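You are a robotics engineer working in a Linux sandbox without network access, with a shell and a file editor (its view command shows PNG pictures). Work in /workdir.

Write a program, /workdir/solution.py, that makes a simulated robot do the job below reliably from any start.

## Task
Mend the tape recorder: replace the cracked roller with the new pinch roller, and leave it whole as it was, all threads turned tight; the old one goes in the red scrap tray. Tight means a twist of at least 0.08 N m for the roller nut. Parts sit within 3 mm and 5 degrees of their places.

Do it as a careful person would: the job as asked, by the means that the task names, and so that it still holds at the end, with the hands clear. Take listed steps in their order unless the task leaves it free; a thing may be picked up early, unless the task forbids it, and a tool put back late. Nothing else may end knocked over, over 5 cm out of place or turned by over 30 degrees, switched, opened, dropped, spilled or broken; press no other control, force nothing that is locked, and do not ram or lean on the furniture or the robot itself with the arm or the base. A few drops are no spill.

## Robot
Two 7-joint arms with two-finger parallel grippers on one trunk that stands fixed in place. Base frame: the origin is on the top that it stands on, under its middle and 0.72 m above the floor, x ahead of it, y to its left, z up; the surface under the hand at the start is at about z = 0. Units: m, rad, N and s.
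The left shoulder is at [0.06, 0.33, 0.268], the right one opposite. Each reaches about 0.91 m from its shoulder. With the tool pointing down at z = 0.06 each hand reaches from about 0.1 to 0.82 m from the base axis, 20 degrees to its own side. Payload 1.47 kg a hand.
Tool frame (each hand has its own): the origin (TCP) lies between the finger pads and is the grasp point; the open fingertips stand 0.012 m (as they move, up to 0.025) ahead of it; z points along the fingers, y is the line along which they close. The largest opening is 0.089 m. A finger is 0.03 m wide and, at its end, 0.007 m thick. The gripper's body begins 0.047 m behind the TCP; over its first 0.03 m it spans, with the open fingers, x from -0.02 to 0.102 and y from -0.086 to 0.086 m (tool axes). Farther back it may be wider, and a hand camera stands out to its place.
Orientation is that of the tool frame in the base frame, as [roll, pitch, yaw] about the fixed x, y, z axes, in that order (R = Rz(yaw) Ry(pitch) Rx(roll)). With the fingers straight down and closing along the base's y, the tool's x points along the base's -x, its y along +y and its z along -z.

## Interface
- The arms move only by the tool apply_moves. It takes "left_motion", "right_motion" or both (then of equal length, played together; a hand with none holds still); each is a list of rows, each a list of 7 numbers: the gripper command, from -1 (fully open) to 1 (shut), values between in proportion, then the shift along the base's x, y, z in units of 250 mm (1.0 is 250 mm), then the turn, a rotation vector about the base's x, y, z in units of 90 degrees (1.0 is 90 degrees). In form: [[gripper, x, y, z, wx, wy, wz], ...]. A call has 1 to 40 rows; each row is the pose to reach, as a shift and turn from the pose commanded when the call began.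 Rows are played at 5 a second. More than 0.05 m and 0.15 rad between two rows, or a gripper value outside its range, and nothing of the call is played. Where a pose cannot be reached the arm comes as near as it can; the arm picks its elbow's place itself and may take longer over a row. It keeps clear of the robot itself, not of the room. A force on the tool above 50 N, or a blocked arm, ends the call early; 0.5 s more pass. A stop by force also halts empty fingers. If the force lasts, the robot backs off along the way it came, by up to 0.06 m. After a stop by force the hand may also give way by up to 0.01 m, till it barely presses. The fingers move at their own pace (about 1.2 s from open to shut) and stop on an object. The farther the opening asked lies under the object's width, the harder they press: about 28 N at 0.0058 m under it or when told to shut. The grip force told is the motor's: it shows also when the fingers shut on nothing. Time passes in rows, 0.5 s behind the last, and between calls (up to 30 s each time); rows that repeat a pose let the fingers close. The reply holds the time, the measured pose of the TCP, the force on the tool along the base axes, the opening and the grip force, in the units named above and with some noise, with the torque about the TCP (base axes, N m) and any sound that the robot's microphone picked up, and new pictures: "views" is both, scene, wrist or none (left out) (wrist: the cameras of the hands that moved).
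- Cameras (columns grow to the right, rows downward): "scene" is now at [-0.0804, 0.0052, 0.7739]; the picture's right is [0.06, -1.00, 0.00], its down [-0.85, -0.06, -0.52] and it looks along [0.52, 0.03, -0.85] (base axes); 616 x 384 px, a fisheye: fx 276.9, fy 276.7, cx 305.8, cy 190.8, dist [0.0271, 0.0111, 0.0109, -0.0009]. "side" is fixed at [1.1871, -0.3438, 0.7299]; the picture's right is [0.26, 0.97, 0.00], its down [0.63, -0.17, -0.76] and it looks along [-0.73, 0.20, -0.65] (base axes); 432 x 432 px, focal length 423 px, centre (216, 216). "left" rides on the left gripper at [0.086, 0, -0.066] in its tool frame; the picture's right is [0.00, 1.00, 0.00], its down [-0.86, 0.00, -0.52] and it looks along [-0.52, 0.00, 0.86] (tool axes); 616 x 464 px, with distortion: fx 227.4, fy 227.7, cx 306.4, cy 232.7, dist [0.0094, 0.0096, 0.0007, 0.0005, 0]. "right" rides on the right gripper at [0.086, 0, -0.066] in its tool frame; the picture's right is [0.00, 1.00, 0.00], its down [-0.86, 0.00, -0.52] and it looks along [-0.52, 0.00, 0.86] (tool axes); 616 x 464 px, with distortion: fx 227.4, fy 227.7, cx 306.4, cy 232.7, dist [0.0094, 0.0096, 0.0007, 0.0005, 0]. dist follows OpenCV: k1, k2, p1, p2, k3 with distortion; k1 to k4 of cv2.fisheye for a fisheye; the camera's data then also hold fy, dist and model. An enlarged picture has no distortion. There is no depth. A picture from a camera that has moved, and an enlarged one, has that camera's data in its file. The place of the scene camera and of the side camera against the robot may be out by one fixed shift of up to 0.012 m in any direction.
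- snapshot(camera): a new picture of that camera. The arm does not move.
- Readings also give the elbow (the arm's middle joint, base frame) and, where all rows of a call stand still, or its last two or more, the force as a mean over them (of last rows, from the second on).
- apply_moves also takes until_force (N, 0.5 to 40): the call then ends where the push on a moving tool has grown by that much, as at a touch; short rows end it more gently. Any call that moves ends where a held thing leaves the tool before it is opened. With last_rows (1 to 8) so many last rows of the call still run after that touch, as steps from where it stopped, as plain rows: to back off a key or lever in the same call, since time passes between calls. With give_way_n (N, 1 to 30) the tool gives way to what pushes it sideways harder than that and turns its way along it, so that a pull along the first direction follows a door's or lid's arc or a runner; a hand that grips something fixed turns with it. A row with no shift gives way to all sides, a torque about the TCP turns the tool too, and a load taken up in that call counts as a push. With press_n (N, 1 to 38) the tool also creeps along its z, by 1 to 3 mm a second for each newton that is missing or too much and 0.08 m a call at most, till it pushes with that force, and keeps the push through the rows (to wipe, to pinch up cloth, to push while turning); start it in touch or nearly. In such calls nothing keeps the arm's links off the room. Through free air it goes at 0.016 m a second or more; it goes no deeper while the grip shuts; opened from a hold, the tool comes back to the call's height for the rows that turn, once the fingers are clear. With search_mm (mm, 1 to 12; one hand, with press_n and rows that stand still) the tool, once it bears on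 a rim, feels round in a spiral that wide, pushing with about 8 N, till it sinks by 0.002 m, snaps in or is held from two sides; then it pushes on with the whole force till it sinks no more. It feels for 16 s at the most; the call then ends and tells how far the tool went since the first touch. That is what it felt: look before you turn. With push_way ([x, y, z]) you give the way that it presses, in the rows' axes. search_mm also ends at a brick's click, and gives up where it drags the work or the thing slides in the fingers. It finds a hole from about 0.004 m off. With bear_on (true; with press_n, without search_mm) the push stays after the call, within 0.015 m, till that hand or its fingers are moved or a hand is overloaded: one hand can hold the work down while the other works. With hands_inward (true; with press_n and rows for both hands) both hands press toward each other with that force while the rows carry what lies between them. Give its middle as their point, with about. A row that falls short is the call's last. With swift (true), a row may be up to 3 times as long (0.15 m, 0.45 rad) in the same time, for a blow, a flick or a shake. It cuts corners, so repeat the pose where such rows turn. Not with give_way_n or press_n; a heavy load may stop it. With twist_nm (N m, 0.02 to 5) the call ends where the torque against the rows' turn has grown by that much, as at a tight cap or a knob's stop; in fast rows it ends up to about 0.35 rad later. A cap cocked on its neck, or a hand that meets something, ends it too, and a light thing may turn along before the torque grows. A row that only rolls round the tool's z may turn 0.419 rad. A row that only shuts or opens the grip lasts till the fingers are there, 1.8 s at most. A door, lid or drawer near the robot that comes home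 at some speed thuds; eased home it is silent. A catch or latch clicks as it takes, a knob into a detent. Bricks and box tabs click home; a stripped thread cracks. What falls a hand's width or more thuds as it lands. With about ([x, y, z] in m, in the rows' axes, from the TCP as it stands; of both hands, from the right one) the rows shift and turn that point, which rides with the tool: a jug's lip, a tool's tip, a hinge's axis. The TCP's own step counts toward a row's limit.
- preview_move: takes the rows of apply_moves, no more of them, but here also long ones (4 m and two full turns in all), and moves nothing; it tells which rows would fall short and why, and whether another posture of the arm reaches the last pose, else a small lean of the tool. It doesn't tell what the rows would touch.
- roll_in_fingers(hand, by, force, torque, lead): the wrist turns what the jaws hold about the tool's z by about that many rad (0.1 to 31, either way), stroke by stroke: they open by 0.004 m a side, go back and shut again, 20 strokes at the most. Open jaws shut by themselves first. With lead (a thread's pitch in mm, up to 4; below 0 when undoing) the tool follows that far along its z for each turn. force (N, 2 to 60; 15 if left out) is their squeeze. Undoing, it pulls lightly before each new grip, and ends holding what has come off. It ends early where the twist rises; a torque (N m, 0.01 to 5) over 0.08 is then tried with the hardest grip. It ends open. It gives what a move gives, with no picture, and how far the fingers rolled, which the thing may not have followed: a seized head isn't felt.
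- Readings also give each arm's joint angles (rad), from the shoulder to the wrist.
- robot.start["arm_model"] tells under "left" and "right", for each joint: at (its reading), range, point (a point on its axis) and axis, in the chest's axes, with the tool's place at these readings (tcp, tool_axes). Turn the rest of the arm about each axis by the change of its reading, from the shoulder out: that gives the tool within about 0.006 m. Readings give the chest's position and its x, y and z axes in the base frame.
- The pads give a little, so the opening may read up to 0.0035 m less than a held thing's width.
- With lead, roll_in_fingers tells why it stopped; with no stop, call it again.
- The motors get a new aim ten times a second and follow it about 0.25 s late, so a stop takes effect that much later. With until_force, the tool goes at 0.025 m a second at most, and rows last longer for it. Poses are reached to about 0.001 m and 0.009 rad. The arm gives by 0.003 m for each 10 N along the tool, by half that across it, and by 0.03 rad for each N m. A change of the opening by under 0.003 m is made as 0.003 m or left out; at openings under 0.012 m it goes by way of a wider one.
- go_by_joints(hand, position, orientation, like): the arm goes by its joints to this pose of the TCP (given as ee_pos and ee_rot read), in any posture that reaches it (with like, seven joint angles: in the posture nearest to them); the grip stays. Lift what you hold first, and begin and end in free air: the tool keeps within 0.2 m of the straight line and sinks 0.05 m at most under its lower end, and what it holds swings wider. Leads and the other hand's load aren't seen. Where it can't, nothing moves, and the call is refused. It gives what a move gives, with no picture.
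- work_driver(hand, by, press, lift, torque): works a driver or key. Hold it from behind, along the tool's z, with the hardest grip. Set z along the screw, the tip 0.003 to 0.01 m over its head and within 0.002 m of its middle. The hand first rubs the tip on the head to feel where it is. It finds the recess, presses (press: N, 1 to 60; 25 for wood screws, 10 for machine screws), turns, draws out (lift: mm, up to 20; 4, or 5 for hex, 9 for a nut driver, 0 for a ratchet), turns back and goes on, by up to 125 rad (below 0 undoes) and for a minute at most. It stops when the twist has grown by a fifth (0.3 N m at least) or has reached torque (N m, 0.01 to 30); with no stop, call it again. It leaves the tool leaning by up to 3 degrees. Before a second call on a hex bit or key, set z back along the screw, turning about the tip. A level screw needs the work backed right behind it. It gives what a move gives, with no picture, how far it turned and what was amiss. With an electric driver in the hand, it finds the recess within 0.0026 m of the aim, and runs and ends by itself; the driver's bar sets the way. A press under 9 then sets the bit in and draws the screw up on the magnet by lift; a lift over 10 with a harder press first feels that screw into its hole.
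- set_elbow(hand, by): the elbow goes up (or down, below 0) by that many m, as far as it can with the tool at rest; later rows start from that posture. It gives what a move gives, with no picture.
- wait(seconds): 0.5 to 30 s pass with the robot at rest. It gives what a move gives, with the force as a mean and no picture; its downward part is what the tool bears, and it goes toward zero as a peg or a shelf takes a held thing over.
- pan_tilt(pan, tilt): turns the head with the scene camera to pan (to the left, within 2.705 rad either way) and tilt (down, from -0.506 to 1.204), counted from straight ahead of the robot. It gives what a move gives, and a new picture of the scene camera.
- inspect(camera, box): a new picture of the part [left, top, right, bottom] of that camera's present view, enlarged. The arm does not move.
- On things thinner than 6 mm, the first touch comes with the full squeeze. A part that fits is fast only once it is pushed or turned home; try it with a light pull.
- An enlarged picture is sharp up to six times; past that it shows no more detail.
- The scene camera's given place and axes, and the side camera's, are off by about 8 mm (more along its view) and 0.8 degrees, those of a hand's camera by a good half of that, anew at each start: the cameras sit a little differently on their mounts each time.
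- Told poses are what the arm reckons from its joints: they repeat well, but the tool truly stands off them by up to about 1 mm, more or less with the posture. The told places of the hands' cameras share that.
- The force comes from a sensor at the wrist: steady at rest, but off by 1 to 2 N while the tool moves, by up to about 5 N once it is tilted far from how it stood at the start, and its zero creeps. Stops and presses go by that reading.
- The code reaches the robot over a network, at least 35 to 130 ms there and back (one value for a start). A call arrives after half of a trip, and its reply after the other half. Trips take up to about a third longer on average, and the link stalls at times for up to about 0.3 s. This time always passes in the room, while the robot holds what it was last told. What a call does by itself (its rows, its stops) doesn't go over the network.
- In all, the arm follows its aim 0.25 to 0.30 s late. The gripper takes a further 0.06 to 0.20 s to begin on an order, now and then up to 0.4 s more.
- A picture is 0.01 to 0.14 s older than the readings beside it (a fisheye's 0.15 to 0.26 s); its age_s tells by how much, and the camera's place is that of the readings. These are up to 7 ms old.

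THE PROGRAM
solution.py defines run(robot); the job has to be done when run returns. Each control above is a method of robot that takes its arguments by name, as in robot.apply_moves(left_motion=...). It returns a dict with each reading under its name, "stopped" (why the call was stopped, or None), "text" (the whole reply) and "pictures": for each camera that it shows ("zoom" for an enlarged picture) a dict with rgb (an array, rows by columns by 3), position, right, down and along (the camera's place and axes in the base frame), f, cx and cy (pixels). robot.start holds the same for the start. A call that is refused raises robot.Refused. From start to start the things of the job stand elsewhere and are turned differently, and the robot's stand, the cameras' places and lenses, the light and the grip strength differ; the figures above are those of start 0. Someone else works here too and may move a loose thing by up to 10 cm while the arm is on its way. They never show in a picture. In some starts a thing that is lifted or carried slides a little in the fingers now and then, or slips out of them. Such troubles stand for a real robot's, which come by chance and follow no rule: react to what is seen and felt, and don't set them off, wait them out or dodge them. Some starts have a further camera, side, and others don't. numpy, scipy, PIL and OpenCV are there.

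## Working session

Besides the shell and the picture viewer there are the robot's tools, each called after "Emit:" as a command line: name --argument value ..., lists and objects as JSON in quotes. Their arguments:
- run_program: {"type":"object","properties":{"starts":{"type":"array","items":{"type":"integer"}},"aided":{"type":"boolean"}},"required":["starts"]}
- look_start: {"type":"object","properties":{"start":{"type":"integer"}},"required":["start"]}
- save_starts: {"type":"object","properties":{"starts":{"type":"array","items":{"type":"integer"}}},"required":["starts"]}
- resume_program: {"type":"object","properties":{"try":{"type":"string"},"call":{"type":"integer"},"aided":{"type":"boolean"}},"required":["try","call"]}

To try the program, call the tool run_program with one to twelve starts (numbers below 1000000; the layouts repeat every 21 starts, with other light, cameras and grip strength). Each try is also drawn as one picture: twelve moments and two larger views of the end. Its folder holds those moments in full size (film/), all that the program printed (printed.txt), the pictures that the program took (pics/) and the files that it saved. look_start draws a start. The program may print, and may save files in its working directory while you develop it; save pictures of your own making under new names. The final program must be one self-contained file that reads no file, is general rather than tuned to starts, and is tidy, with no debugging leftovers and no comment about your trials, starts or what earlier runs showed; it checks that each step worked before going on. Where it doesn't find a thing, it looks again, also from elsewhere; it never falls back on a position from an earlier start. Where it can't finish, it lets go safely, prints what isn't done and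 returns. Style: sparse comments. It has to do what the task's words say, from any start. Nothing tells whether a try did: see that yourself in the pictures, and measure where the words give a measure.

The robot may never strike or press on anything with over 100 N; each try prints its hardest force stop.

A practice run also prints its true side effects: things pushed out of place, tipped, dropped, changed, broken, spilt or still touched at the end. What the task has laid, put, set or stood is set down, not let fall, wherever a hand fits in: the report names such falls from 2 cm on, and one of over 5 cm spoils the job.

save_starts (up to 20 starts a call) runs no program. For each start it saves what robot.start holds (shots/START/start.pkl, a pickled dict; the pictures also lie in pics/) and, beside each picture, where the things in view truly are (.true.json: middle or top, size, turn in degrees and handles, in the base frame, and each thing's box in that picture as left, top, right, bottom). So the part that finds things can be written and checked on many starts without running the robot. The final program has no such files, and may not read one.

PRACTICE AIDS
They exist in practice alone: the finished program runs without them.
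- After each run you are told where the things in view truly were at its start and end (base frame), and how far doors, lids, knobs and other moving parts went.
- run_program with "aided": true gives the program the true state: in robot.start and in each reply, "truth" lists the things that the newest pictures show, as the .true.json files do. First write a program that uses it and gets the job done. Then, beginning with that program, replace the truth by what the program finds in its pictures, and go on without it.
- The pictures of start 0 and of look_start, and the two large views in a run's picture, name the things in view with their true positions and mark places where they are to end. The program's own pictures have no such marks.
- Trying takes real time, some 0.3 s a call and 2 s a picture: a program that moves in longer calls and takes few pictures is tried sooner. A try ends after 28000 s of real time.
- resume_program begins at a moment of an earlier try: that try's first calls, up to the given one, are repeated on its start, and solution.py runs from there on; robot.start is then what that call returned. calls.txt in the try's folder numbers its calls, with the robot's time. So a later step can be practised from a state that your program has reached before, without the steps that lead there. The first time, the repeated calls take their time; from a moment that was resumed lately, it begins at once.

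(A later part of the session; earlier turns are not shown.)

View /tmp/v/sc0.png

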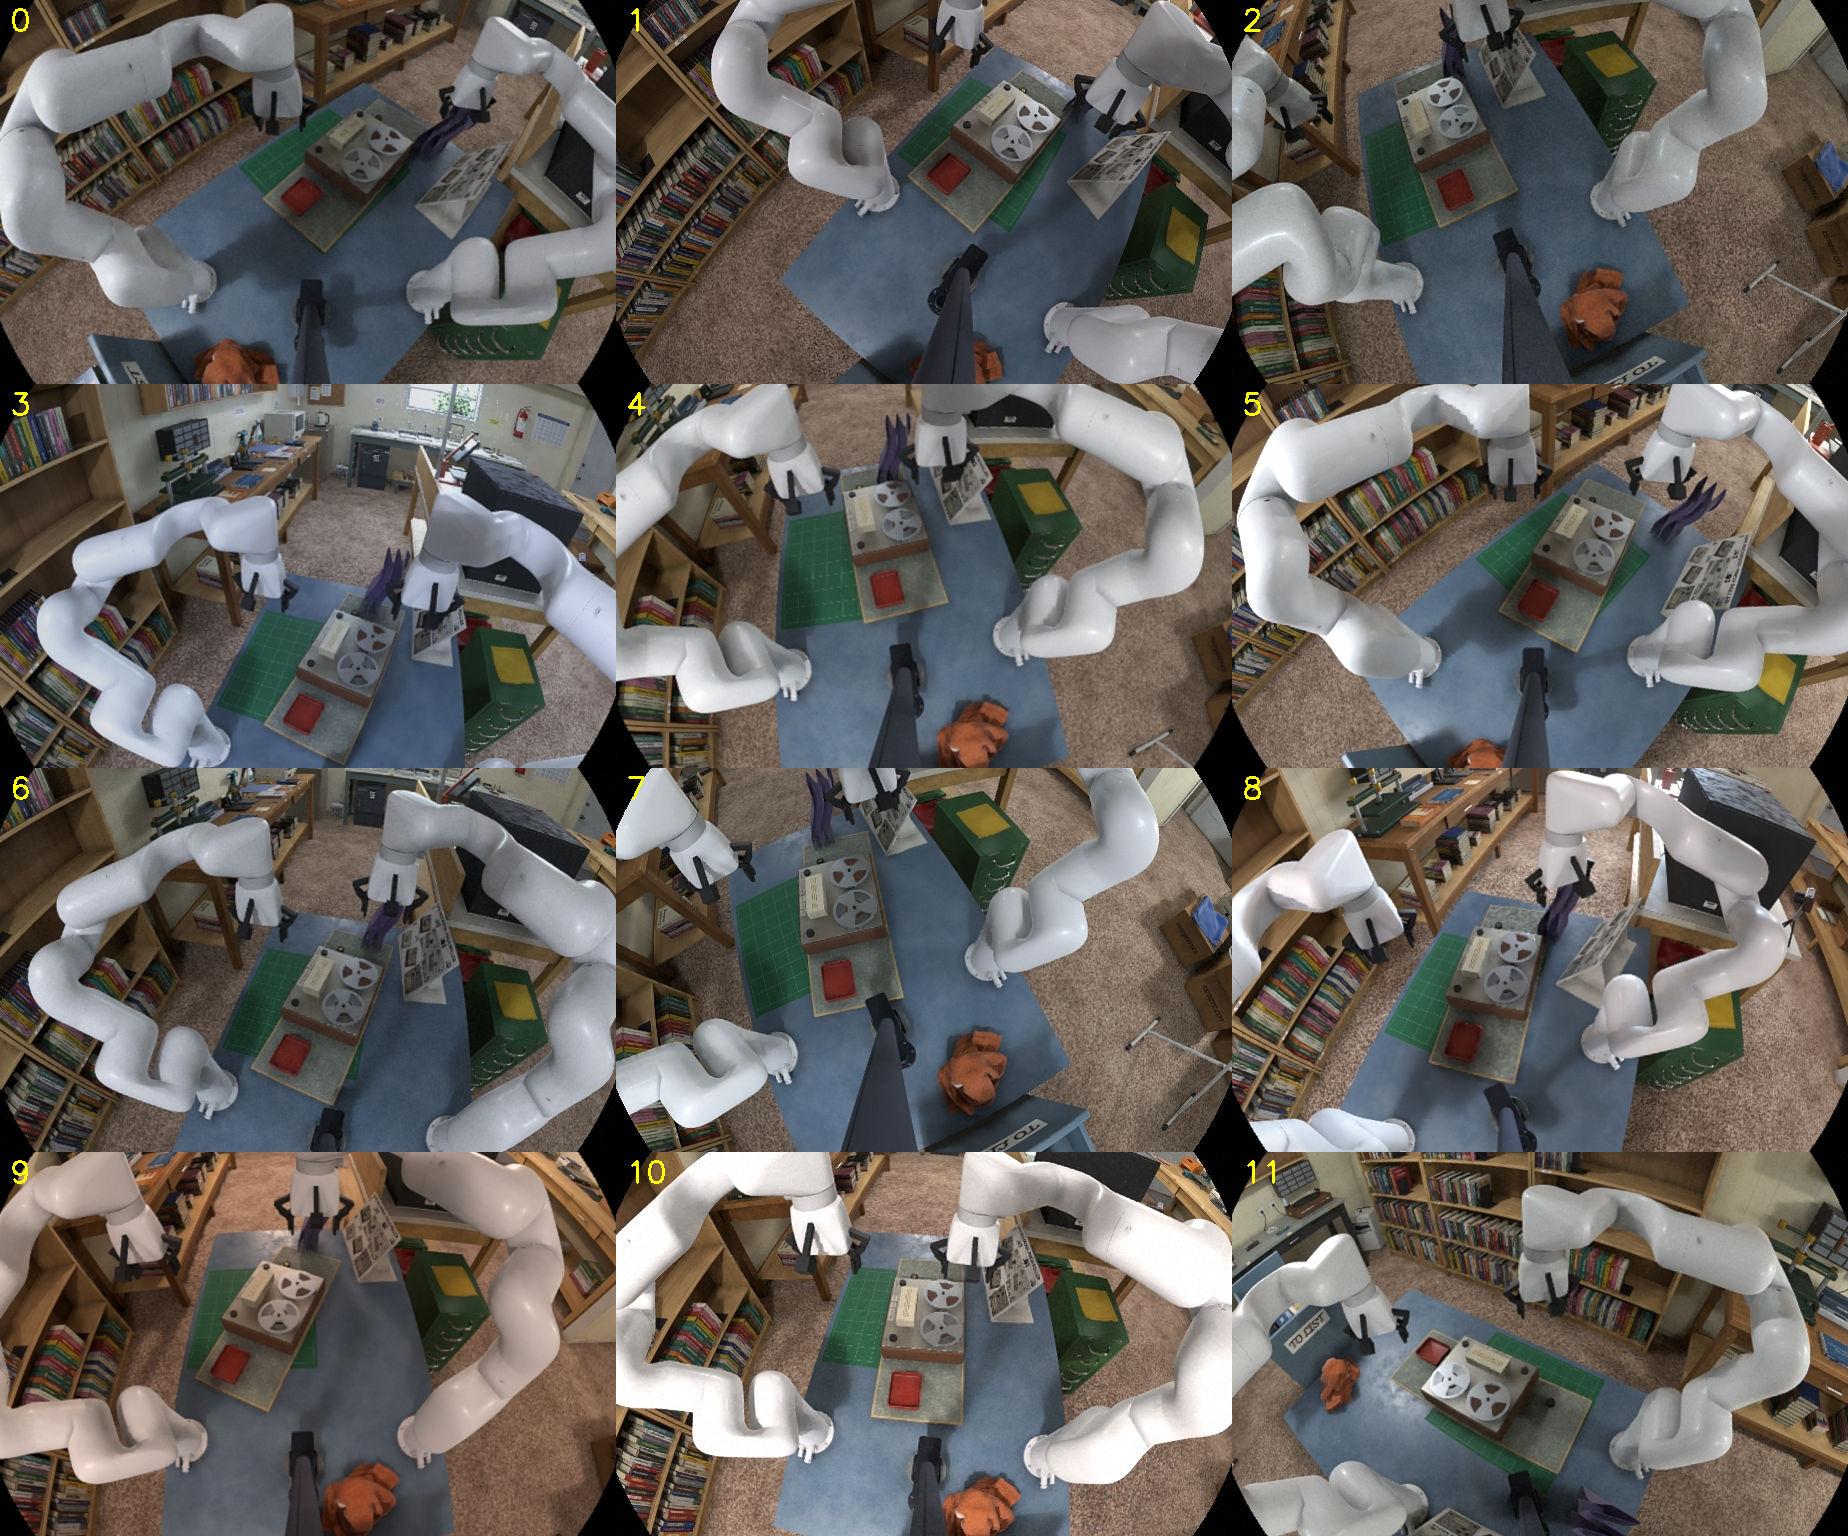

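View /tmp/v/sc1.png

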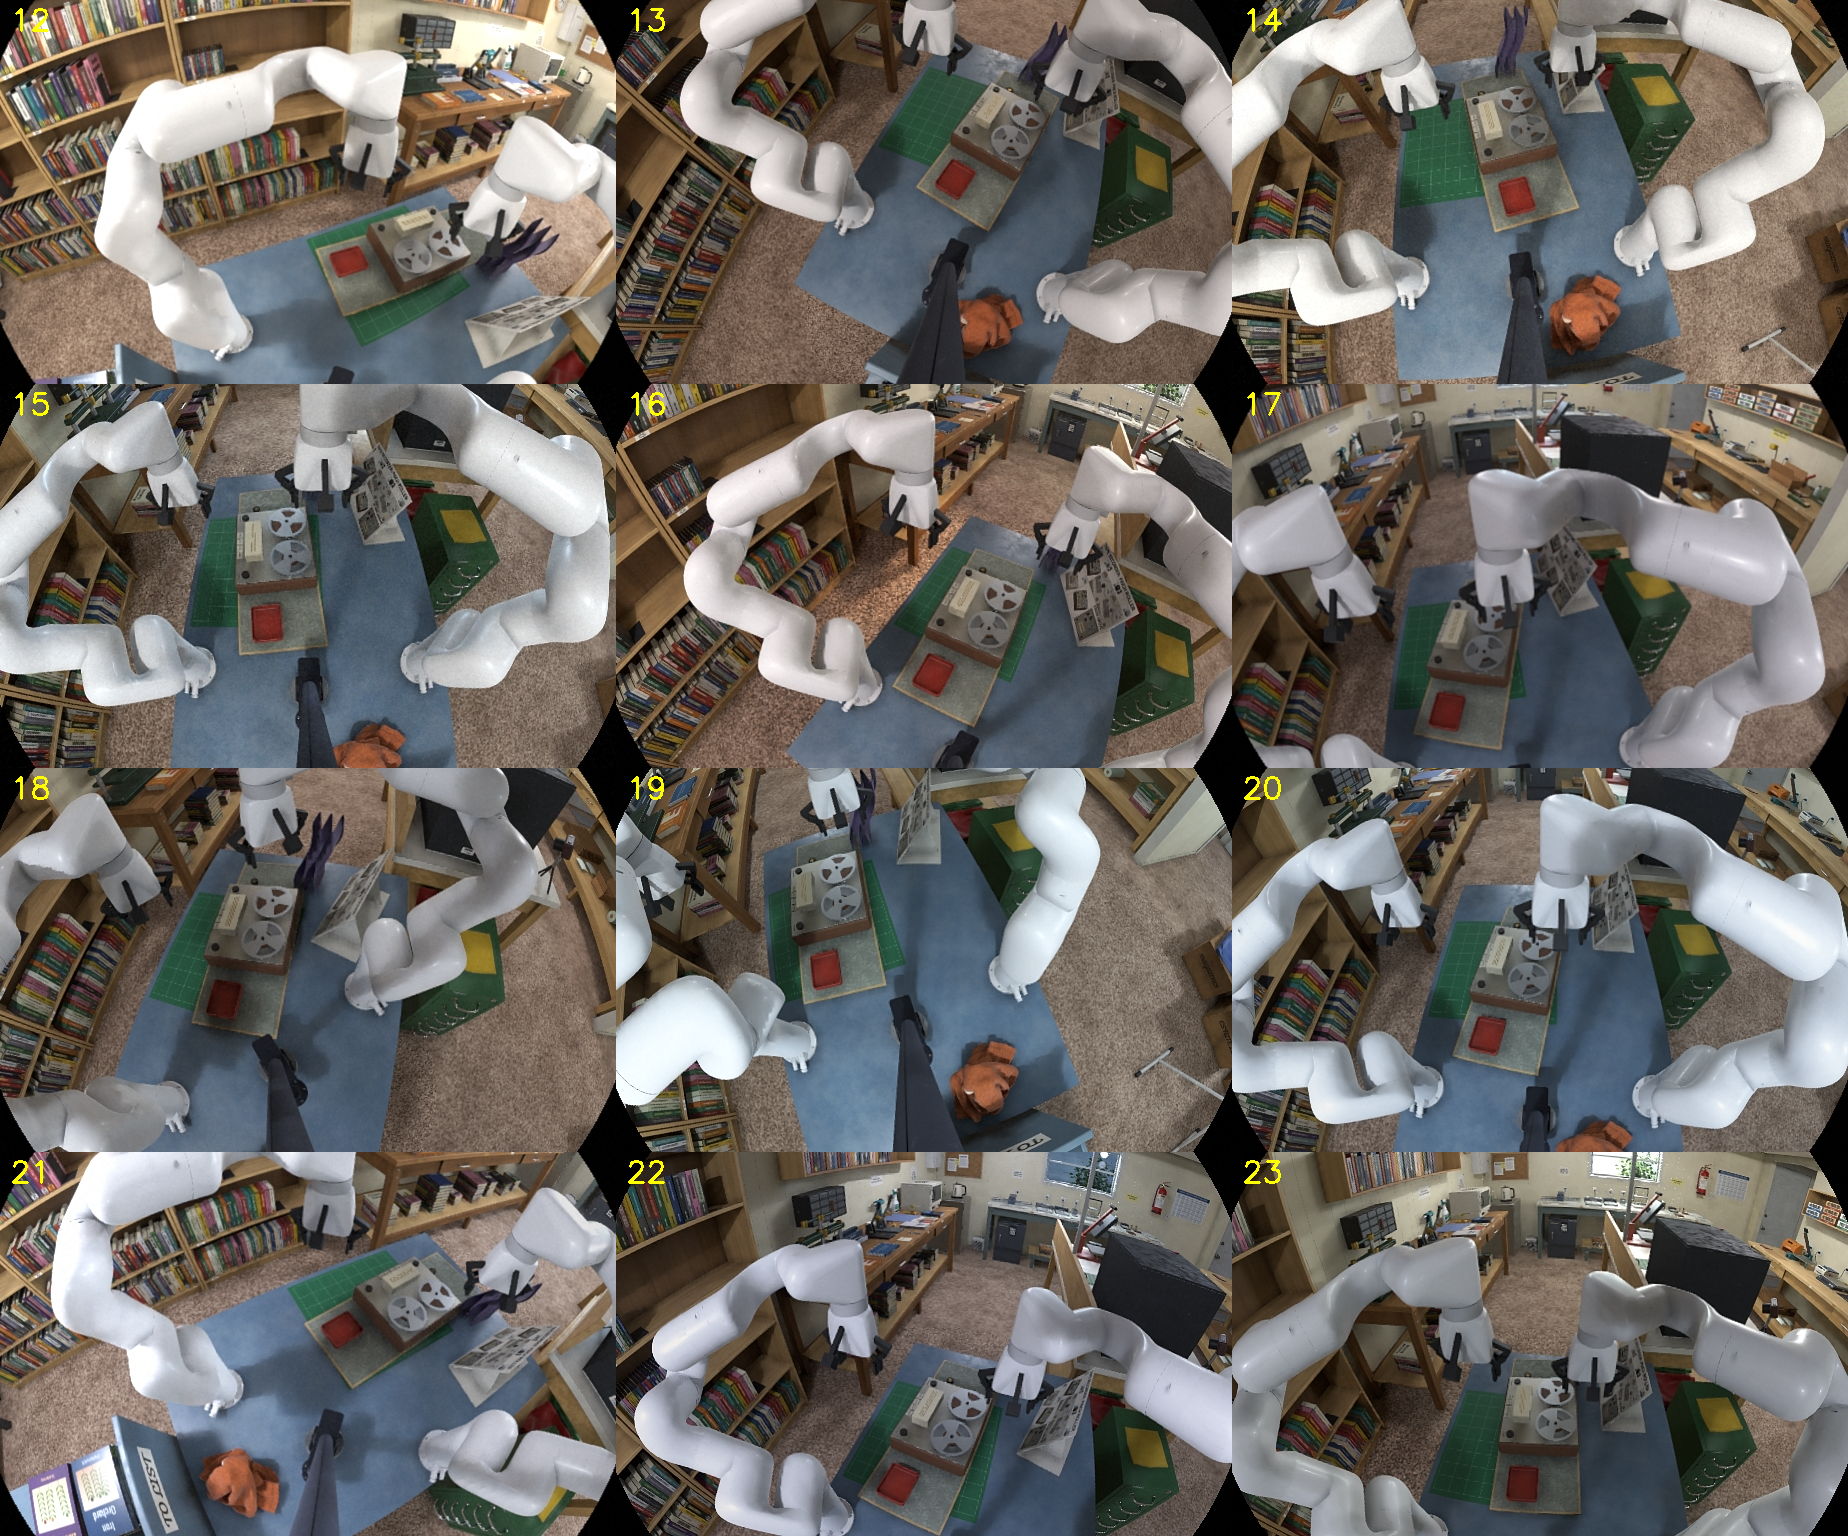

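```bash
cd /workdir; mkdir -p dev; cat > dev/lib.py <<'E'
import numpy as np, cv2, pickle
from scipy.spatial.transform import Rotation as Rot

def down(yaw):
    # yaw: the way the hand camera faces
    return Rot.from_euler('z', yaw).as_matrix() @ np.diag([-1., 1., -1.])

class Bot:
    def __init__(s, robot):
        s.r = robot; s.last = robot.start
        s.grip = {h: float(np.clip(1 - 2 * robot.start[h + '_finger_gap'] / 0.0888, -1, 1)) for h in ('left', 'right')}
        s.n = 0
    def pose(s, h):
        return np.array(s.last[h + '_ee_pos']), Rot.from_euler('xyz', s.last[h + '_ee_rot']).as_matrix()
    def call(s, name, **k):
        r = getattr(s.r, name)(**k)
        if 'left_ee_pos' in r: s.last = r
        return r
    def go(s, h, p=None, R=None, grip=None, step=0.04, hold=1, **k):
        p0, R0 = s.pose(h)
        p = p0 if p is None else np.array(p, float); R = R0 if R is None else R
        if grip is not None: s.grip[h] = grip
        d = p - p0; w = Rot.from_matrix(R @ R0.T).as_rotvec()
        n = int(max(1, np.ceil(np.linalg.norm(d) / step), np.ceil(np.linalg.norm(w) / 0.14)))
        n = min(n, 40 - hold)
        rows = [[s.grip[h], *(d * i / n / 0.25), *(w * i / n / (np.pi / 2))] for i in range(1, n + 1)]
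        rows += [rows[-1]] * hold
        return s.call('apply_moves', **{h + '_motion': [[float(x) for x in r] for r in rows]}, **k)
    def save(s, name, pic):
        pickle.dump(pic, open(name + '.pkl', 'wb'))
        cv2.imwrite(name + '.png', pic['rgb'][..., ::-1])
    def snap(s, cam, name):
        r = s.call('snapshot', camera=cam); s.save(name, r['pictures'][cam]); return r
    def zoom(s, cam, box, name):
        r = s.call('inspect', camera=cam, box=box); s.save(name, r['pictures']['zoom']); return r
def gap2cmd(g): return float(np.clip(1 - 2 * g / 0.0888, -1, 1))
E
cat > dev/p1.py <<'E'
def run(robot):
    b = Bot(robot)
    r = b.go('right', [0.30, -0.25, 0.40]); print(r['text'])
    R = Rot.from_rotvec(np.array([-0.956, 0.29, 0]) * 0.45).as_matrix() @ down(np.radians(-107))
    r = b.go('left', [0.62, -0.03, 0.33], R); print(r['text'])
    b.snap('left', 'leaf')
    for i, box in enumerate([[130, 60, 490, 330], [130, 60, 330, 210], [290, 60, 490, 210], [130, 180, 330, 330], [290, 180, 490, 330]]):
        r = b.zoom('left', box, f'leafz{i}')
    print(r['text']); print({k: (v.shape if k == 'rgb' else v) for k, v in r['pictures']['zoom'].items()}); print(r.keys())
    r = b.go('left', [0.47, 0.19, 0.26], down(np.radians(-96))); print(r['text'])
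    b.snap('left', 'top')
    b.zoom('left', [150, 0, 460, 232], 'topz')
    r = b.go('left', [0.47, 0.22, 0.20], down(np.radians(-96))); print(r['text'])
    b.snap('left', 'top2')
    b.zoom('left', [150, 30, 460, 262], 'top2z')
E
cat dev/lib.py dev/p1.py > solution.py
```

```text
(no output)
```

Emit:
run_program --starts '[1]' --aided true

```text
start 1: the program ran to its end; ended at 8 s after 14 calls; force stops 0; side effects: none; picture: runs/003_start1/film.png
truly, at the start (base frame, m): tape recorder middle [0.466, 0.133, 0.061], turned 174.0 degrees; pinch roller middle [0.686, 0.172, 0.014], turned 174.0 degrees; head cover middle [0.472, 0.191, 0.101], turned 174.0 degrees; red scrap tray inside top [0.226, 0.197, 0.012], turned 174.0 degrees; red scrap tray middle [0.226, 0.197, 0.019], turned 174.0 degrees; repair board middle [0.466, 0.133, 0.004], turned 174.0 degrees; recorder leaflet middle [0.579, -0.248, 0.107], turned 163.0 degrees
truly, at the end (base frame, m): tape recorder middle [0.466, 0.133, 0.061], turned 174.0 degrees; pinch roller middle [0.686, 0.172, 0.014], turned 174.0 degrees; head cover middle [0.472, 0.191, 0.101], turned 174.0 degrees; red scrap tray inside top [0.226, 0.197, 0.012], turned 174.0 degrees; repair board middle [0.466, 0.133, 0.004], turned 174.0 degrees; recorder leaflet middle [0.579, -0.248, 0.107], turned 163.0 degrees; red scrap tray middle [0.226, 0.197, 0.019], turned 174.0 degrees
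 allow a turn about the tool's z of: [0.0, -6.109]
chest position: [-0.0002, 0.0002, 0.268]
chest axes: [[1.0, 0.0, 0.0], [0.0, 1.0, 0.0], [0.0, 0.0, 1.0]]
head pan, tilt: [0.66, 1.201]
3.09 times; it has an f, cx and cy of its own
{'position': array([0.4989, 0.1903, 0.3588]), 'right': array([ 0.9188,  0.3798, -0.1072]), 'down': array([ 0.3301, -0.5908,  0.7362]), 'along': array([ 0.2162, -0.7118, -0.6682]), 'f': 702.5, 'cx': 52.8, 'cy': 162.6, 'age_s': 0.027, 'rgb': (462, 616, 3)}
dict_keys(['stopped', 'text', '3.09 times; it has an f, cx and cy of its own', 'truth', 'pictures'])
time_s: 6.5
left_ee_pos: [0.5332, 0.0957, 0.3197]
left_ee_rot: [-3.028, 0.288, 1.995]
left_wrist_force: [-0.1, 0.5, 0.4]
left_moment: [-0.02, -0.01, 0.01]
left_finger_gap: 0.089
left_grasp_force: 0.1
left_joint angles: [2.758, -1.702, -0.677, 1.655, -1.543, 2.173, -3.056]
left_elbow: [0.3471, 0.4099, 0.2699]
left hand out of reach, approached as far as the arm can: row 1 (row 1: joint 7 at its end (1 is at the shoulder); short by 0.024 m and 0.122 rad)
right_ee_pos: [0.3003, -0.2503, 0.3994]
right_ee_rot: [-3.138, 0.0, -3.14]
right_wrist_force: [-0.1, 0.1, 0.1]
right_moment: [0.0, -0.02, -0.01]
right_finger_gap: 0.089
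right_grasp_force: 0.0
right_joint angles: [0.552, -0.723, -0.129, 2.149, -0.089, 1.712, -2.702]
right_elbow: [-0.068, -0.4171, 0.522]
left joints allow a turn about the tool's z of: [0.0, -6.109]
chest position: [-0.0002, 0.0002, 0.268]
chest axes: [[1.0, 0.0, 0.0], [0.0, 1.0, 0.0], [0.0, 0.0, 1.0]]
head pan, tilt: [0.66, 1.201]
time_s: 8.3
left_ee_pos: [0.533, 0.0959, 0.3162]
left_ee_rot: [-3.026, 0.279, 1.986]
left_wrist_force: [0.0, 0.1, -0.1]
left_moment: [-0.02, -0.01, 0.01]
left_finger_gap: 0.089
left_grasp_force: 0.0
left_joint angles: [2.759, -1.705, -0.682, 1.651, -1.543, 2.178, -3.065]
left_elbow: [0.347, 0.41, 0.269]
left hand out of reach, approached as far as the arm can: row 1 (row 1: joint 7 at its end (1 is at the shoulder); short by 0.034 m and 0.122 rad)
right_ee_pos: [0.3003, -0.2502, 0.3994]
right_ee_rot: [-3.138, 0.0, -3.14]
right_wrist_force: [-0.1, 0.0, -0.1]
right_moment: [0.0, -0.01, -0.01]
right_finger_gap: 0.089
right_grasp_force: 0.0
right_joint angles: [0.552, -0.723, -0.129, 2.149, -0.089, 1.712, -2.702]
right_elbow: [-0.068, -0.4171, 0.522]
left joints allow a turn about the tool's z of: [0.0, -6.109]
chest position: [-0.0002, 0.0002, 0.268]
chest axes: [[1.0, 0.0, 0.0], [0.0, 1.0, 0.0], [0.0, 0.0, 1.0]]
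head pan, tilt: [0.66, 1.201]
```

```bash
cd /workdir; ls runs/003_start1 runs/003_start1/*/; cat runs/003_start1/calls.txt; head -60 runs/003_start1/printed.txt
```

```text
runs/003_start1:
calls.txt
film
film.png
leaf.pkl
leaf.png
leafz0.pkl
leafz0.png
leafz1.pkl
leafz1.png
leafz2.pkl
leafz2.png
leafz3.pkl
leafz3.png
leafz4.pkl
leafz4.png
pics
printed.txt
solution.py
top.pkl
top.png
top2.pkl
top2.png
top2z.pkl
top2z.png
topz.pkl
topz.png

runs/003_start1/film/:
00_0s.png
01_0s.png
02_0s.png
03_5s.png
04_5s.png
05_5s.png
06_5s.png
07_5s.png
08_5s.png
09_8s.png
10_8s.png
11_8s.png

runs/003_start1/pics/:
000_left.json
000_left.png
000_right.json
000_right.png
000_scene.json
000_scene.png
000_side.json
000_side.png
004_left.json
004_left.png
005_zoom.json
005_zoom.png
006_zoom.json
006_zoom.png
007_zoom.json
007_zoom.png
008_zoom.json
008_zoom.png
009_zoom.json
009_zoom.png
011_left.json
011_left.png
012_zoom.json
012_zoom.png
014_left.json
014_left.png
015_zoom.json
015_zoom.png
1 2.0 s apply_moves
2 5.3 s apply_moves
3 5.3 s snapshot
4 5.4 s inspect
5 5.5 s inspect
6 5.6 s inspect
7 5.6 s inspect
8 5.7 s inspect
9 6.5 s apply_moves
10 6.6 s snapshot
11 6.7 s inspect
12 8.3 s apply_moves
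13 8.4 s snapshot
14 8.4 s inspect
time_s: 2.0
left_ee_pos: [0.3858, 0.3048, 0.3051]
left_ee_rot: [3.142, 0.0, 3.141]
left_wrist_force: [-0.2, -0.1, 0.0]
left_moment: [0.02, -0.03, 0.0]
left_finger_gap: 0.089
left_grasp_force: 0.0
left_joint angles: [0.803, -0.635, -0.545, 2.292, -0.316, 1.421, -2.742]
left_elbow: [-0.016, 0.448, 0.5308]
right_ee_pos: [0.2998, -0.2508, 0.3994]
right_ee_rot: [-3.14, 0.0, -3.14]
right_wrist_force: [-0.1, 0.0, 0.0]
right_moment: [0.0, -0.02, 0.0]
right_finger_gap: 0.089
right_grasp_force: 0.1
right_joint angles: [0.552, -0.724, -0.129, 2.15, -0.089, 1.712, -2.702]
right_elbow: [-0.0691, -0.417, 0.5221]
right joints allow a turn about the tool's z of: [6.283, -1.92]
chest position: [-0.0002, 0.0002, 0.268]
chest axes: [[1.0, -0.0001, 0.0], [0.0001, 1.0, 0.0], [0.0, 0.0, 1.0]]
head pan, tilt: [0.66, 1.201]
time_s: 5.3
left_ee_pos: [0.534, 0.095, 0.3206]
left_ee_rot: [-3.028, 0.288, 1.995]
left_wrist_force: [0.2, 0.0, -0.4]
left_moment: [-0.02, 0.03, -0.01]
left_finger_gap: 0.089
left_grasp_force: 0.1
left_joint angles: [2.752, -1.689, -0.689, 1.648, -1.532, 2.161, -3.058]
left_elbow: [0.346, 0.4111, 0.2729]
left hand out of reach, approached as far as the arm can: row 9 (row 9: joint 7 at its end (1 is at the shoulder); short by 0.004 m and 0.017 rad)
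right_ee_pos: [0.3002, -0.2502, 0.3994]
right_ee_rot: [-3.138, 0.0, -3.14]
right_wrist_force: [-0.2, 0.0, 0.0]
right_moment: [0.01, -0.02, 0.0]
right_finger_gap: 0.089
right_grasp_force: 0.1
right_joint angles: [0.552, -0.723, -0.129, 2.149, -0.089, 1.712, -2.702]
right_elbow: [-0.068, -0.4171, 0.522]
left joints allow a turn about the tool's z of: [0.0, -6.109]
chest position: [-0.0002, 0.0002, 0.268]
chest axes: [[1.0, 0.0, 0.0], [0.0, 1.0, 0.0], [0.0, 0.0, 1.0]]
head pan, tilt: [0.66, 1.201]
3.09 times; it has an f, cx and cy of its own
{'position': array([0.4989, 0.1903, 0.3588]), 'right': array([ 0.9188,  0.3798, -0.1072]), 'down': array([ 0.3301, -0.5908,  0.7362]), 'along': array([ 0.2162, -0.7118, -0.6682]), 'f': 702.5, 'cx': 52.8, 'cy': 162.6, 'age_s': 0.027, 'rgb': (462, 616, 3)}
dict_keys(['stopped', 'text', '3.09 times; it has an f, cx and cy of its own', 'truth', 'pictures'])
time_s: 6.5
left_ee_pos: [0.5332, 0.0957, 0.3197]
left_ee_rot: [-3.028, 0.288, 1.995]
left_wrist_force: [-0.1, 0.5, 0.4]
left_moment: [-0.02, -0.01, 0.01]
left_finger_gap: 0.089
left_grasp_force: 0.1
left_joint angles: [2.758, -1.702, -0.677, 1.655, -1.543, 2.173, -3.056]
left_elbow: [0.3471, 0.4099, 0.2699]
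left hand out of reach, approached as far as the arm can: row 1 (row 1: joint 7 at its end (1 is at the shoulder); short by 0.024 m and 0.122 rad)
right_ee_pos: [0.3003, -0.2503, 0.3994]
right_ee_rot: [-3.138, 0.0, -3.14]
right_wrist_force: [-0.1, 0.1, 0.1]
right_moment: [0.0, -0.02, -0.01]
```

View /workdir/runs/003_start1/leaf.png

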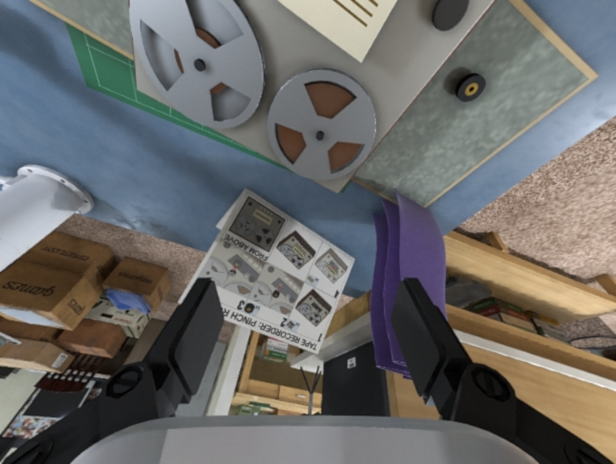

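View /workdir/runs/003_start1/leafz0.png

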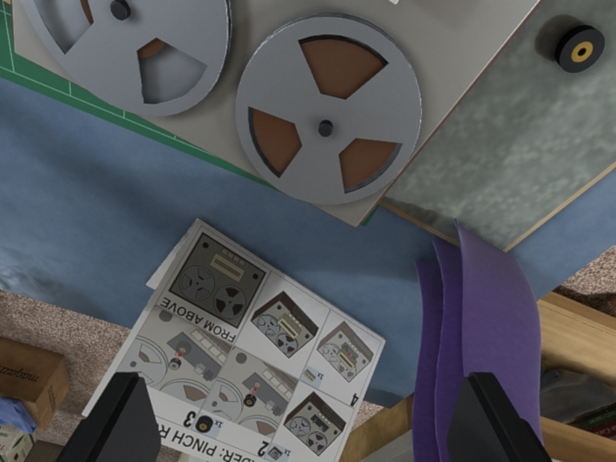

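```bash
cd /workdir; cat > dev/p1.py <<'E'
def run(robot):
    b = Bot(robot)
    r = b.go('left', [0.35, 0.40, 0.35])
    R = Rot.from_rotvec(np.array([-0.956, 0.29, 0]) * 0.15).as_matrix() @ down(np.radians(-107))
    r = b.go('right', [0.58, -0.08, 0.29], R); print(r['text'])
    b.snap('right', 'leaf')
    for i, box in enumerate([[160, 110, 460, 340], [170, 130, 320, 243], [290, 130, 440, 243], [170, 210, 320, 323], [290, 210, 440, 323]]):
        r = b.zoom('right', box, f'leafz{i}')
    r = b.go('right', [0.47, 0.16, 0.26], down(np.radians(-96))); print(r['text'])
    b.snap('right', 'top')
    b.zoom('right', [150, 0, 460, 232], 'topz')
    r = b.go('right', [0.47, 0.19, 0.18], down(np.radians(-96))); print(r['text'])
    b.snap('right', 'top2')
    b.zoom('right', [150, 30, 460, 262], 'top2z')
E
cat dev/lib.py dev/p1.py > solution.py
```

```text
(no output)
```

Emit:
run_program --starts '[1]' --aided true

```text
start 1: the program ran to its end; ended at 9 s after 14 calls; force stops 0; side effects: none; picture: runs/004_start1/film.png
truly, at the start (base frame, m): tape recorder middle [0.466, 0.133, 0.061], turned 174.0 degrees; pinch roller middle [0.686, 0.172, 0.014], turned 174.0 degrees; head cover middle [0.472, 0.191, 0.101], turned 174.0 degrees; red scrap tray inside top [0.226, 0.197, 0.012], turned 174.0 degrees; red scrap tray middle [0.226, 0.197, 0.019], turned 174.0 degrees; repair board middle [0.466, 0.133, 0.004], turned 174.0 degrees; recorder leaflet middle [0.579, -0.248, 0.107], turned 163.0 degrees
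truly, at the end (base frame, m): tape recorder middle [0.466, 0.133, 0.061], turned 174.0 degrees; pinch roller middle [0.686, 0.172, 0.014], turned 174.0 degrees; head cover middle [0.472, 0.191, 0.101], turned 174.0 degrees; red scrap tray inside top [0.226, 0.197, 0.012], turned 174.0 degrees; repair board middle [0.466, 0.133, 0.004], turned 174.0 degrees; red scrap tray middle [0.226, 0.197, 0.019], turned 174.0 degrees
time_s: 5.0
left_ee_pos: [0.3495, 0.3996, 0.3497]
left_ee_rot: [3.142, 0.0, -3.14]
left_wrist_force: [-0.2, 0.1, -0.2]
left_moment: [-0.01, -0.04, 0.01]
left_finger_gap: 0.089
left_grasp_force: 0.1
left_joint angles: [0.731, -0.817, -0.599, 2.21, -0.424, 1.646, -2.882]
left_elbow: [-0.057, 0.475, 0.5]
right_ee_pos: [0.5801, -0.0802, 0.2899]
right_ee_rot: [-3.138, 0.15, 1.276]
right_wrist_force: [0.0, 0.0, -0.1]
right_moment: [-0.01, 0.0, 0.0]
right_finger_gap: 0.089
right_grasp_force: 0.1
right_joint angles: [0.541, 0.464, -0.072, 1.229, -0.073, 1.557, -0.794]
right_elbow: [0.2151, -0.2409, 0.5059]
right joints allow a turn about the tool's z of: [4.014, -2.443]
chest position: [-0.0002, 0.0002, 0.268]
chest axes: [[1.0, 0.0, 0.0], [0.0, 1.0, 0.0], [0.0, 0.0, 1.0]]
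head pan, tilt: [0.66, 1.201]
time_s: 7.7
left_ee_pos: [0.3494, 0.3996, 0.3497]
left_ee_rot: [3.142, 0.0, -3.14]
left_wrist_force: [-0.2, 0.0, -0.1]
left_moment: [0.0, -0.04, 0.0]
left_finger_gap: 0.089
left_grasp_force: 0.0
left_joint angles: [0.731, -0.817, -0.599, 2.21, -0.424, 1.646, -2.882]
left_elbow: [-0.057, 0.475, 0.5]
right_ee_pos: [0.4699, 0.1602, 0.2599]
right_ee_rot: [3.14, 0.001, 1.461]
right_wrist_force: [0.2, 0.1, 0.3]
right_moment: [-0.02, 0.03, 0.0]
right_finger_gap: 0.089
right_grasp_force: 0.0
right_joint angles: [0.815, 0.623, 0.099, 1.084, -0.061, 1.438, -0.557]
right_elbow: [0.203, -0.171, 0.476]
right joints allow a turn about the tool's z of: [3.84, -2.618]
chest position: [-0.0002, 0.0002, 0.268]
chest axes: [[1.0, 0.0001, 0.0], [-0.0001, 1.0, 0.0], [0.0, 0.0, 1.0]]
head pan, tilt: [0.66, 1.201]
time_s: 9.2
left_ee_pos: [0.3494, 0.3996, 0.3497]
left_ee_rot: [3.142, 0.0, -3.14]
left_wrist_force: [-0.1, 0.0, -0.1]
left_moment: [0.0, -0.02, 0.0]
left_finger_gap: 0.089
left_grasp_force: 0.1
left_joint angles: [0.731, -0.817, -0.599, 2.21, -0.424, 1.646, -2.882]
left_elbow: [-0.057, 0.475, 0.5]
right_ee_pos: [0.47, 0.1901, 0.1798]
right_ee_rot: [3.138, 0.0, 1.471]
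right_wrist_force: [0.1, -0.2, 0.1]
right_moment: [0.03, 0.01, 0.0]
right_finger_gap: 0.089
right_grasp_force: 0.1
right_joint angles: [0.869, 0.735, 0.058, 1.126, -0.042, 1.279, -0.546]
right_elbow: [0.2099, -0.1479, 0.45]
right joints allow a turn about the tool's z of: [3.84, -2.793]
chest position: [-0.0002, 0.0002, 0.268]
chest axes: [[1.0, 0.0, 0.0], [0.0, 1.0, 0.0], [0.0, 0.0, 1.0]]
head pan, tilt: [0.66, 1.201]
```

```bash
cd /workdir/runs/004_start1; python3 -c "
import cv2,numpy as np
ims=[cv2.resize(cv2.imread(f'leafz{i}.png'),(616,464))[::-1,::-1] for i in (4,3,2,1)]
cv2.imwrite('/tmp/v/a.png',np.vstack([np.hstack(ims[:2]),np.hstack(ims[2:])]))
ims=[cv2.resize(cv2.imread(f'{i}.png'),(616,464)) for i in ('leafz0','top','topz','top2z')]
ims[0]=ims[0][::-1,::-1]
cv2.imwrite('/tmp/v/b.png',np.vstack([np.hstack(ims[:2]),np.hstack(ims[2:])]))
"
```

```text
(no output)
```

View /tmp/v/a.png

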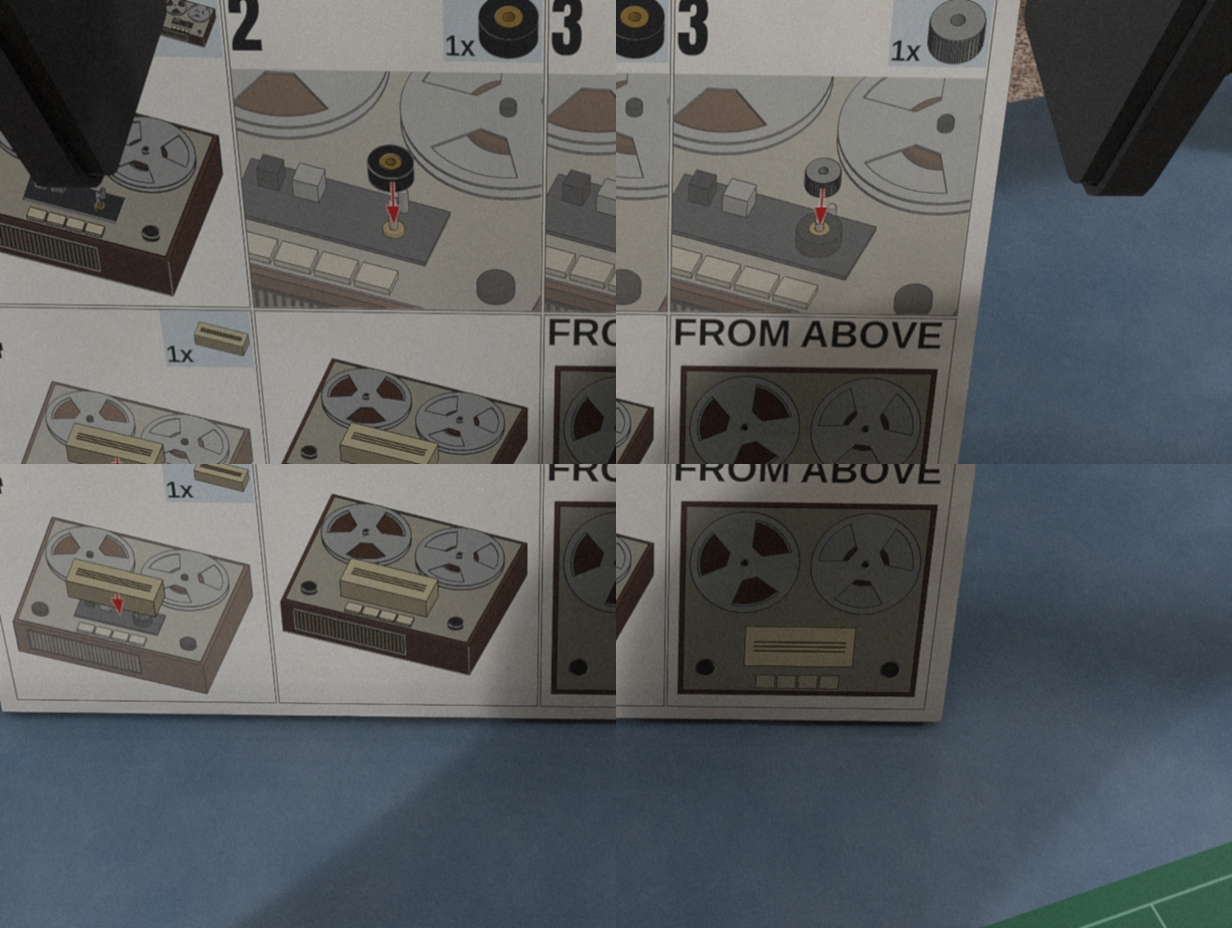

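View /tmp/v/b.png

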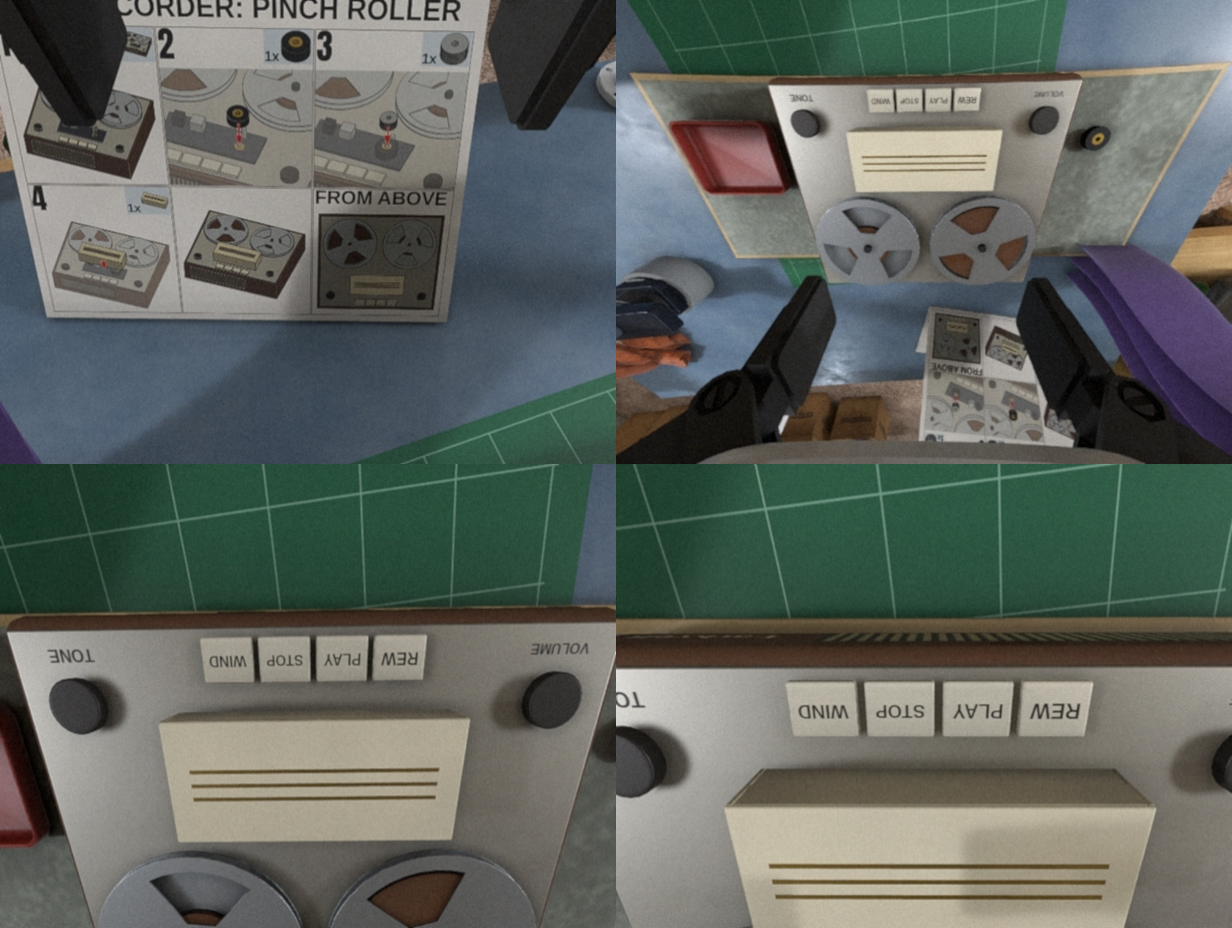

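```bash
cd /workdir; cat > dev/lib.py <<'E'
import numpy as np, cv2, pickle
from scipy.spatial.transform import Rotation as Rot
D = np.radians
def down(yaw):
    return Rot.from_euler('z', yaw).as_matrix() @ np.diag([-1., 1., -1.])
def gap2cmd(g): return float(np.clip(1 - 2 * g / 0.0888, -1, 1))
def wrap(a): return (a + np.pi) % (2 * np.pi) - np.pi
class Bot:
    def __init__(s, robot, h, grip=None):
        s.r = robot; s.last = robot.start; s.h = h
        s.grip = gap2cmd(robot.start[h + '_finger_gap']) if grip is None else grip
        s.cp, s.cR = s.pose()
    def pose(s):
        return np.array(s.last[s.h + '_ee_pos']), Rot.from_euler('xyz', s.last[s.h + '_ee_rot']).as_matrix()
    def log(s, tag=''):
        r = s.last; h = s.h
        extra = [l for l in r['text'].split('\n') if not (l.startswith(('left_', 'right_', 'time_s', 'chest', 'head pan')) or 'joints allow' in l)]
        p, R = s.pose()
        print(f"{tag} t={r['time_s']} p={r[h+'_ee_pos']} yaw={np.degrees(np.arctan2(-R[1,0],-R[0,0])):.1f} F={r[h+'_wrist_force']} M={r[h+'_moment']} gap={r[h+'_finger_gap']} gf={r[h+'_grasp_force']} j7={r[h+'_joint angles'][6]} st={r['stopped']}", extra or '')
    def call(s, name, tag=None, **k):
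        r = getattr(s.r, name)(**k)
        if 'left_ee_pos' in r:
            s.last = r
            p, R = s.pose()
            if name not in ('apply_moves', 'wait', 'snapshot', 'pan_tilt') or r['stopped'] or 'press_n' in k or 'out of reach' in r['text']:
                s.cp, s.cR = p, R
            if tag is not None: s.log(tag)
        return r
    def yaw(s): return np.arctan2(-s.cR[1, 0], -s.cR[0, 0])
    def turn_to(s, yaw):
        sg = 1 if s.h == 'left' else -1
        j = s.last[s.h + '_joint angles'][6]
        d = wrap(yaw - s.yaw())
        return min((d, d + 2 * np.pi, d - 2 * np.pi), key=lambda x: abs(j + sg * x))
    def go(s, p=None, yaw=None, R=None, gap=None, step=0.04, hold=1, tag='', **k):
        if yaw is not None:
            d = s.turn_to(yaw)
            if abs(d) > 2.6:
                s.go(None if p is None else (s.cp + p) / 2, R=down(s.yaw() + d / 2), tag=None, hold=0)
            R = down(yaw)
        p0, R0 = s.cp, s.cR
        p = p0 if p is None else np.array(p, float); R = R0 if R is None else R
        if gap is not None: s.grip = gap2cmd(gap)
        d = p - p0; w = Rot.from_matrix(R @ R0.T).as_rotvec()
        n = int(max(1, np.ceil(np.linalg.norm(d) / step), np.ceil(np.linalg.norm(w) / 0.14)))
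        n = min(n, 40 - hold)
        rows = [[s.grip, *(d * i / n / 0.25), *(w * i / n / (np.pi / 2))] for i in range(1, n + 1)]
        rows += [rows[-1]] * hold
        s.cp, s.cR = p, R
        return s.call('apply_moves', tag=tag, **{s.h + '_motion': [[float(x) for x in r] for r in rows]}, **k)
    def by(s, dx=0, dy=0, dz=0, **k): return s.go(s.cp + [dx, dy, dz], **k)
    def fingers(s, gap, hold=3, tag='fingers'): return s.go(gap=gap, hold=hold, tag=tag)
    def save(s, name, pic):
        pic = dict(pic); pic['tool'] = s.pose(); pic['gap'] = s.last[s.h + '_finger_gap']
        pickle.dump(pic, open(name + '.pkl', 'wb'))
        cv2.imwrite(name + '.png', pic['rgb'][..., ::-1])
    def snap(s, name, cam=None):
        cam = cam or s.h
        r = s.call('snapshot', camera=cam); s.save(name, r['pictures'][cam]); s.truth = r.get('truth'); return r
    def zoom(s, name, box, cam=None):
        r = s.call('inspect', camera=cam or s.h, box=[int(x) for x in box]); s.save(name, r['pictures']['zoom']); s.truth = r.get('truth'); return r
    def zoom_at(s, name, P, w=104):
        p, R = s.pose()
        q = R.T @ (np.array(P) - p) - [0.086, 0, -0.066]
        A = np.array([[0, 1, 0], [-0.856, 0, -0.517], [-0.517, 0, 0.856]])
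        q = A @ q; u = 306.4 + 227.4 * q[0] / q[2]; v = 232.7 + 227.4 * q[1] / q[2]
        h = w * 464 / 616
        u = np.clip(u, w / 2, 616 - w / 2); v = np.clip(v, h / 2, 464 - h / 2)
        return s.zoom(name, [u - w / 2, v - h / 2, u + w / 2, v + h / 2])
class Frame:
    def __init__(s, x, y, yaw): s.o = np.array([x, y, 0.]); s.yaw = yaw; s.R = Rot.from_euler('z', yaw).as_matrix()
    def __call__(s, x, y, z): return s.o + s.R @ [x, y, z]
E
cat > dev/p1.py <<'E'
def run(robot):
    b = Bot(robot, 'left'); o = Bot(robot, 'right')
    o.go([0.25, -0.35, 0.38])
    F = Frame(0.466, 0.133, D(174))
    b.go(F(0, -0.058, 0.20), F.yaw)
    b.snap('c0')
    b.fingers(0.070)
    b.go(F(0, -0.058, 0.122), until_force=5)
    b.snap('c1')
    b.fingers(0.0)
    b.snap('c2')
    for i in range(5): b.by(dz=0.002, hold=3)
    b.by(dz=0.06, step=0.01, hold=3)
    b.snap('c3'); print(b.truth)
    b.go(F(0.245, 0.07, 0.20), F.yaw + np.pi)
    b.go(F(0.245, 0.07, 0.06))
    b.go(F(0.245, 0.07, 0.04), until_force=3, step=0.002)
    b.fingers(0.075)
    b.snap('c4'); print(b.truth)
    b.go(F(0.245, 0.07, 0.20))
    S = F(0.035, -0.06, 0.10)
    for k, a in enumerate([90, 180, 270]):
        b.go(F(0.035, -0.06, 0.16), F.yaw + D(180 + a), gap=0.089)
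        b.snap(f'i{k}'); b.zoom_at(f'iz{k}', S, 200); b.zoom_at(f'izz{k}', S, 104)
    for t in b.truth: print(t)
E
cat dev/lib.py dev/p1.py > solution.py
```

```text
(no output)
```

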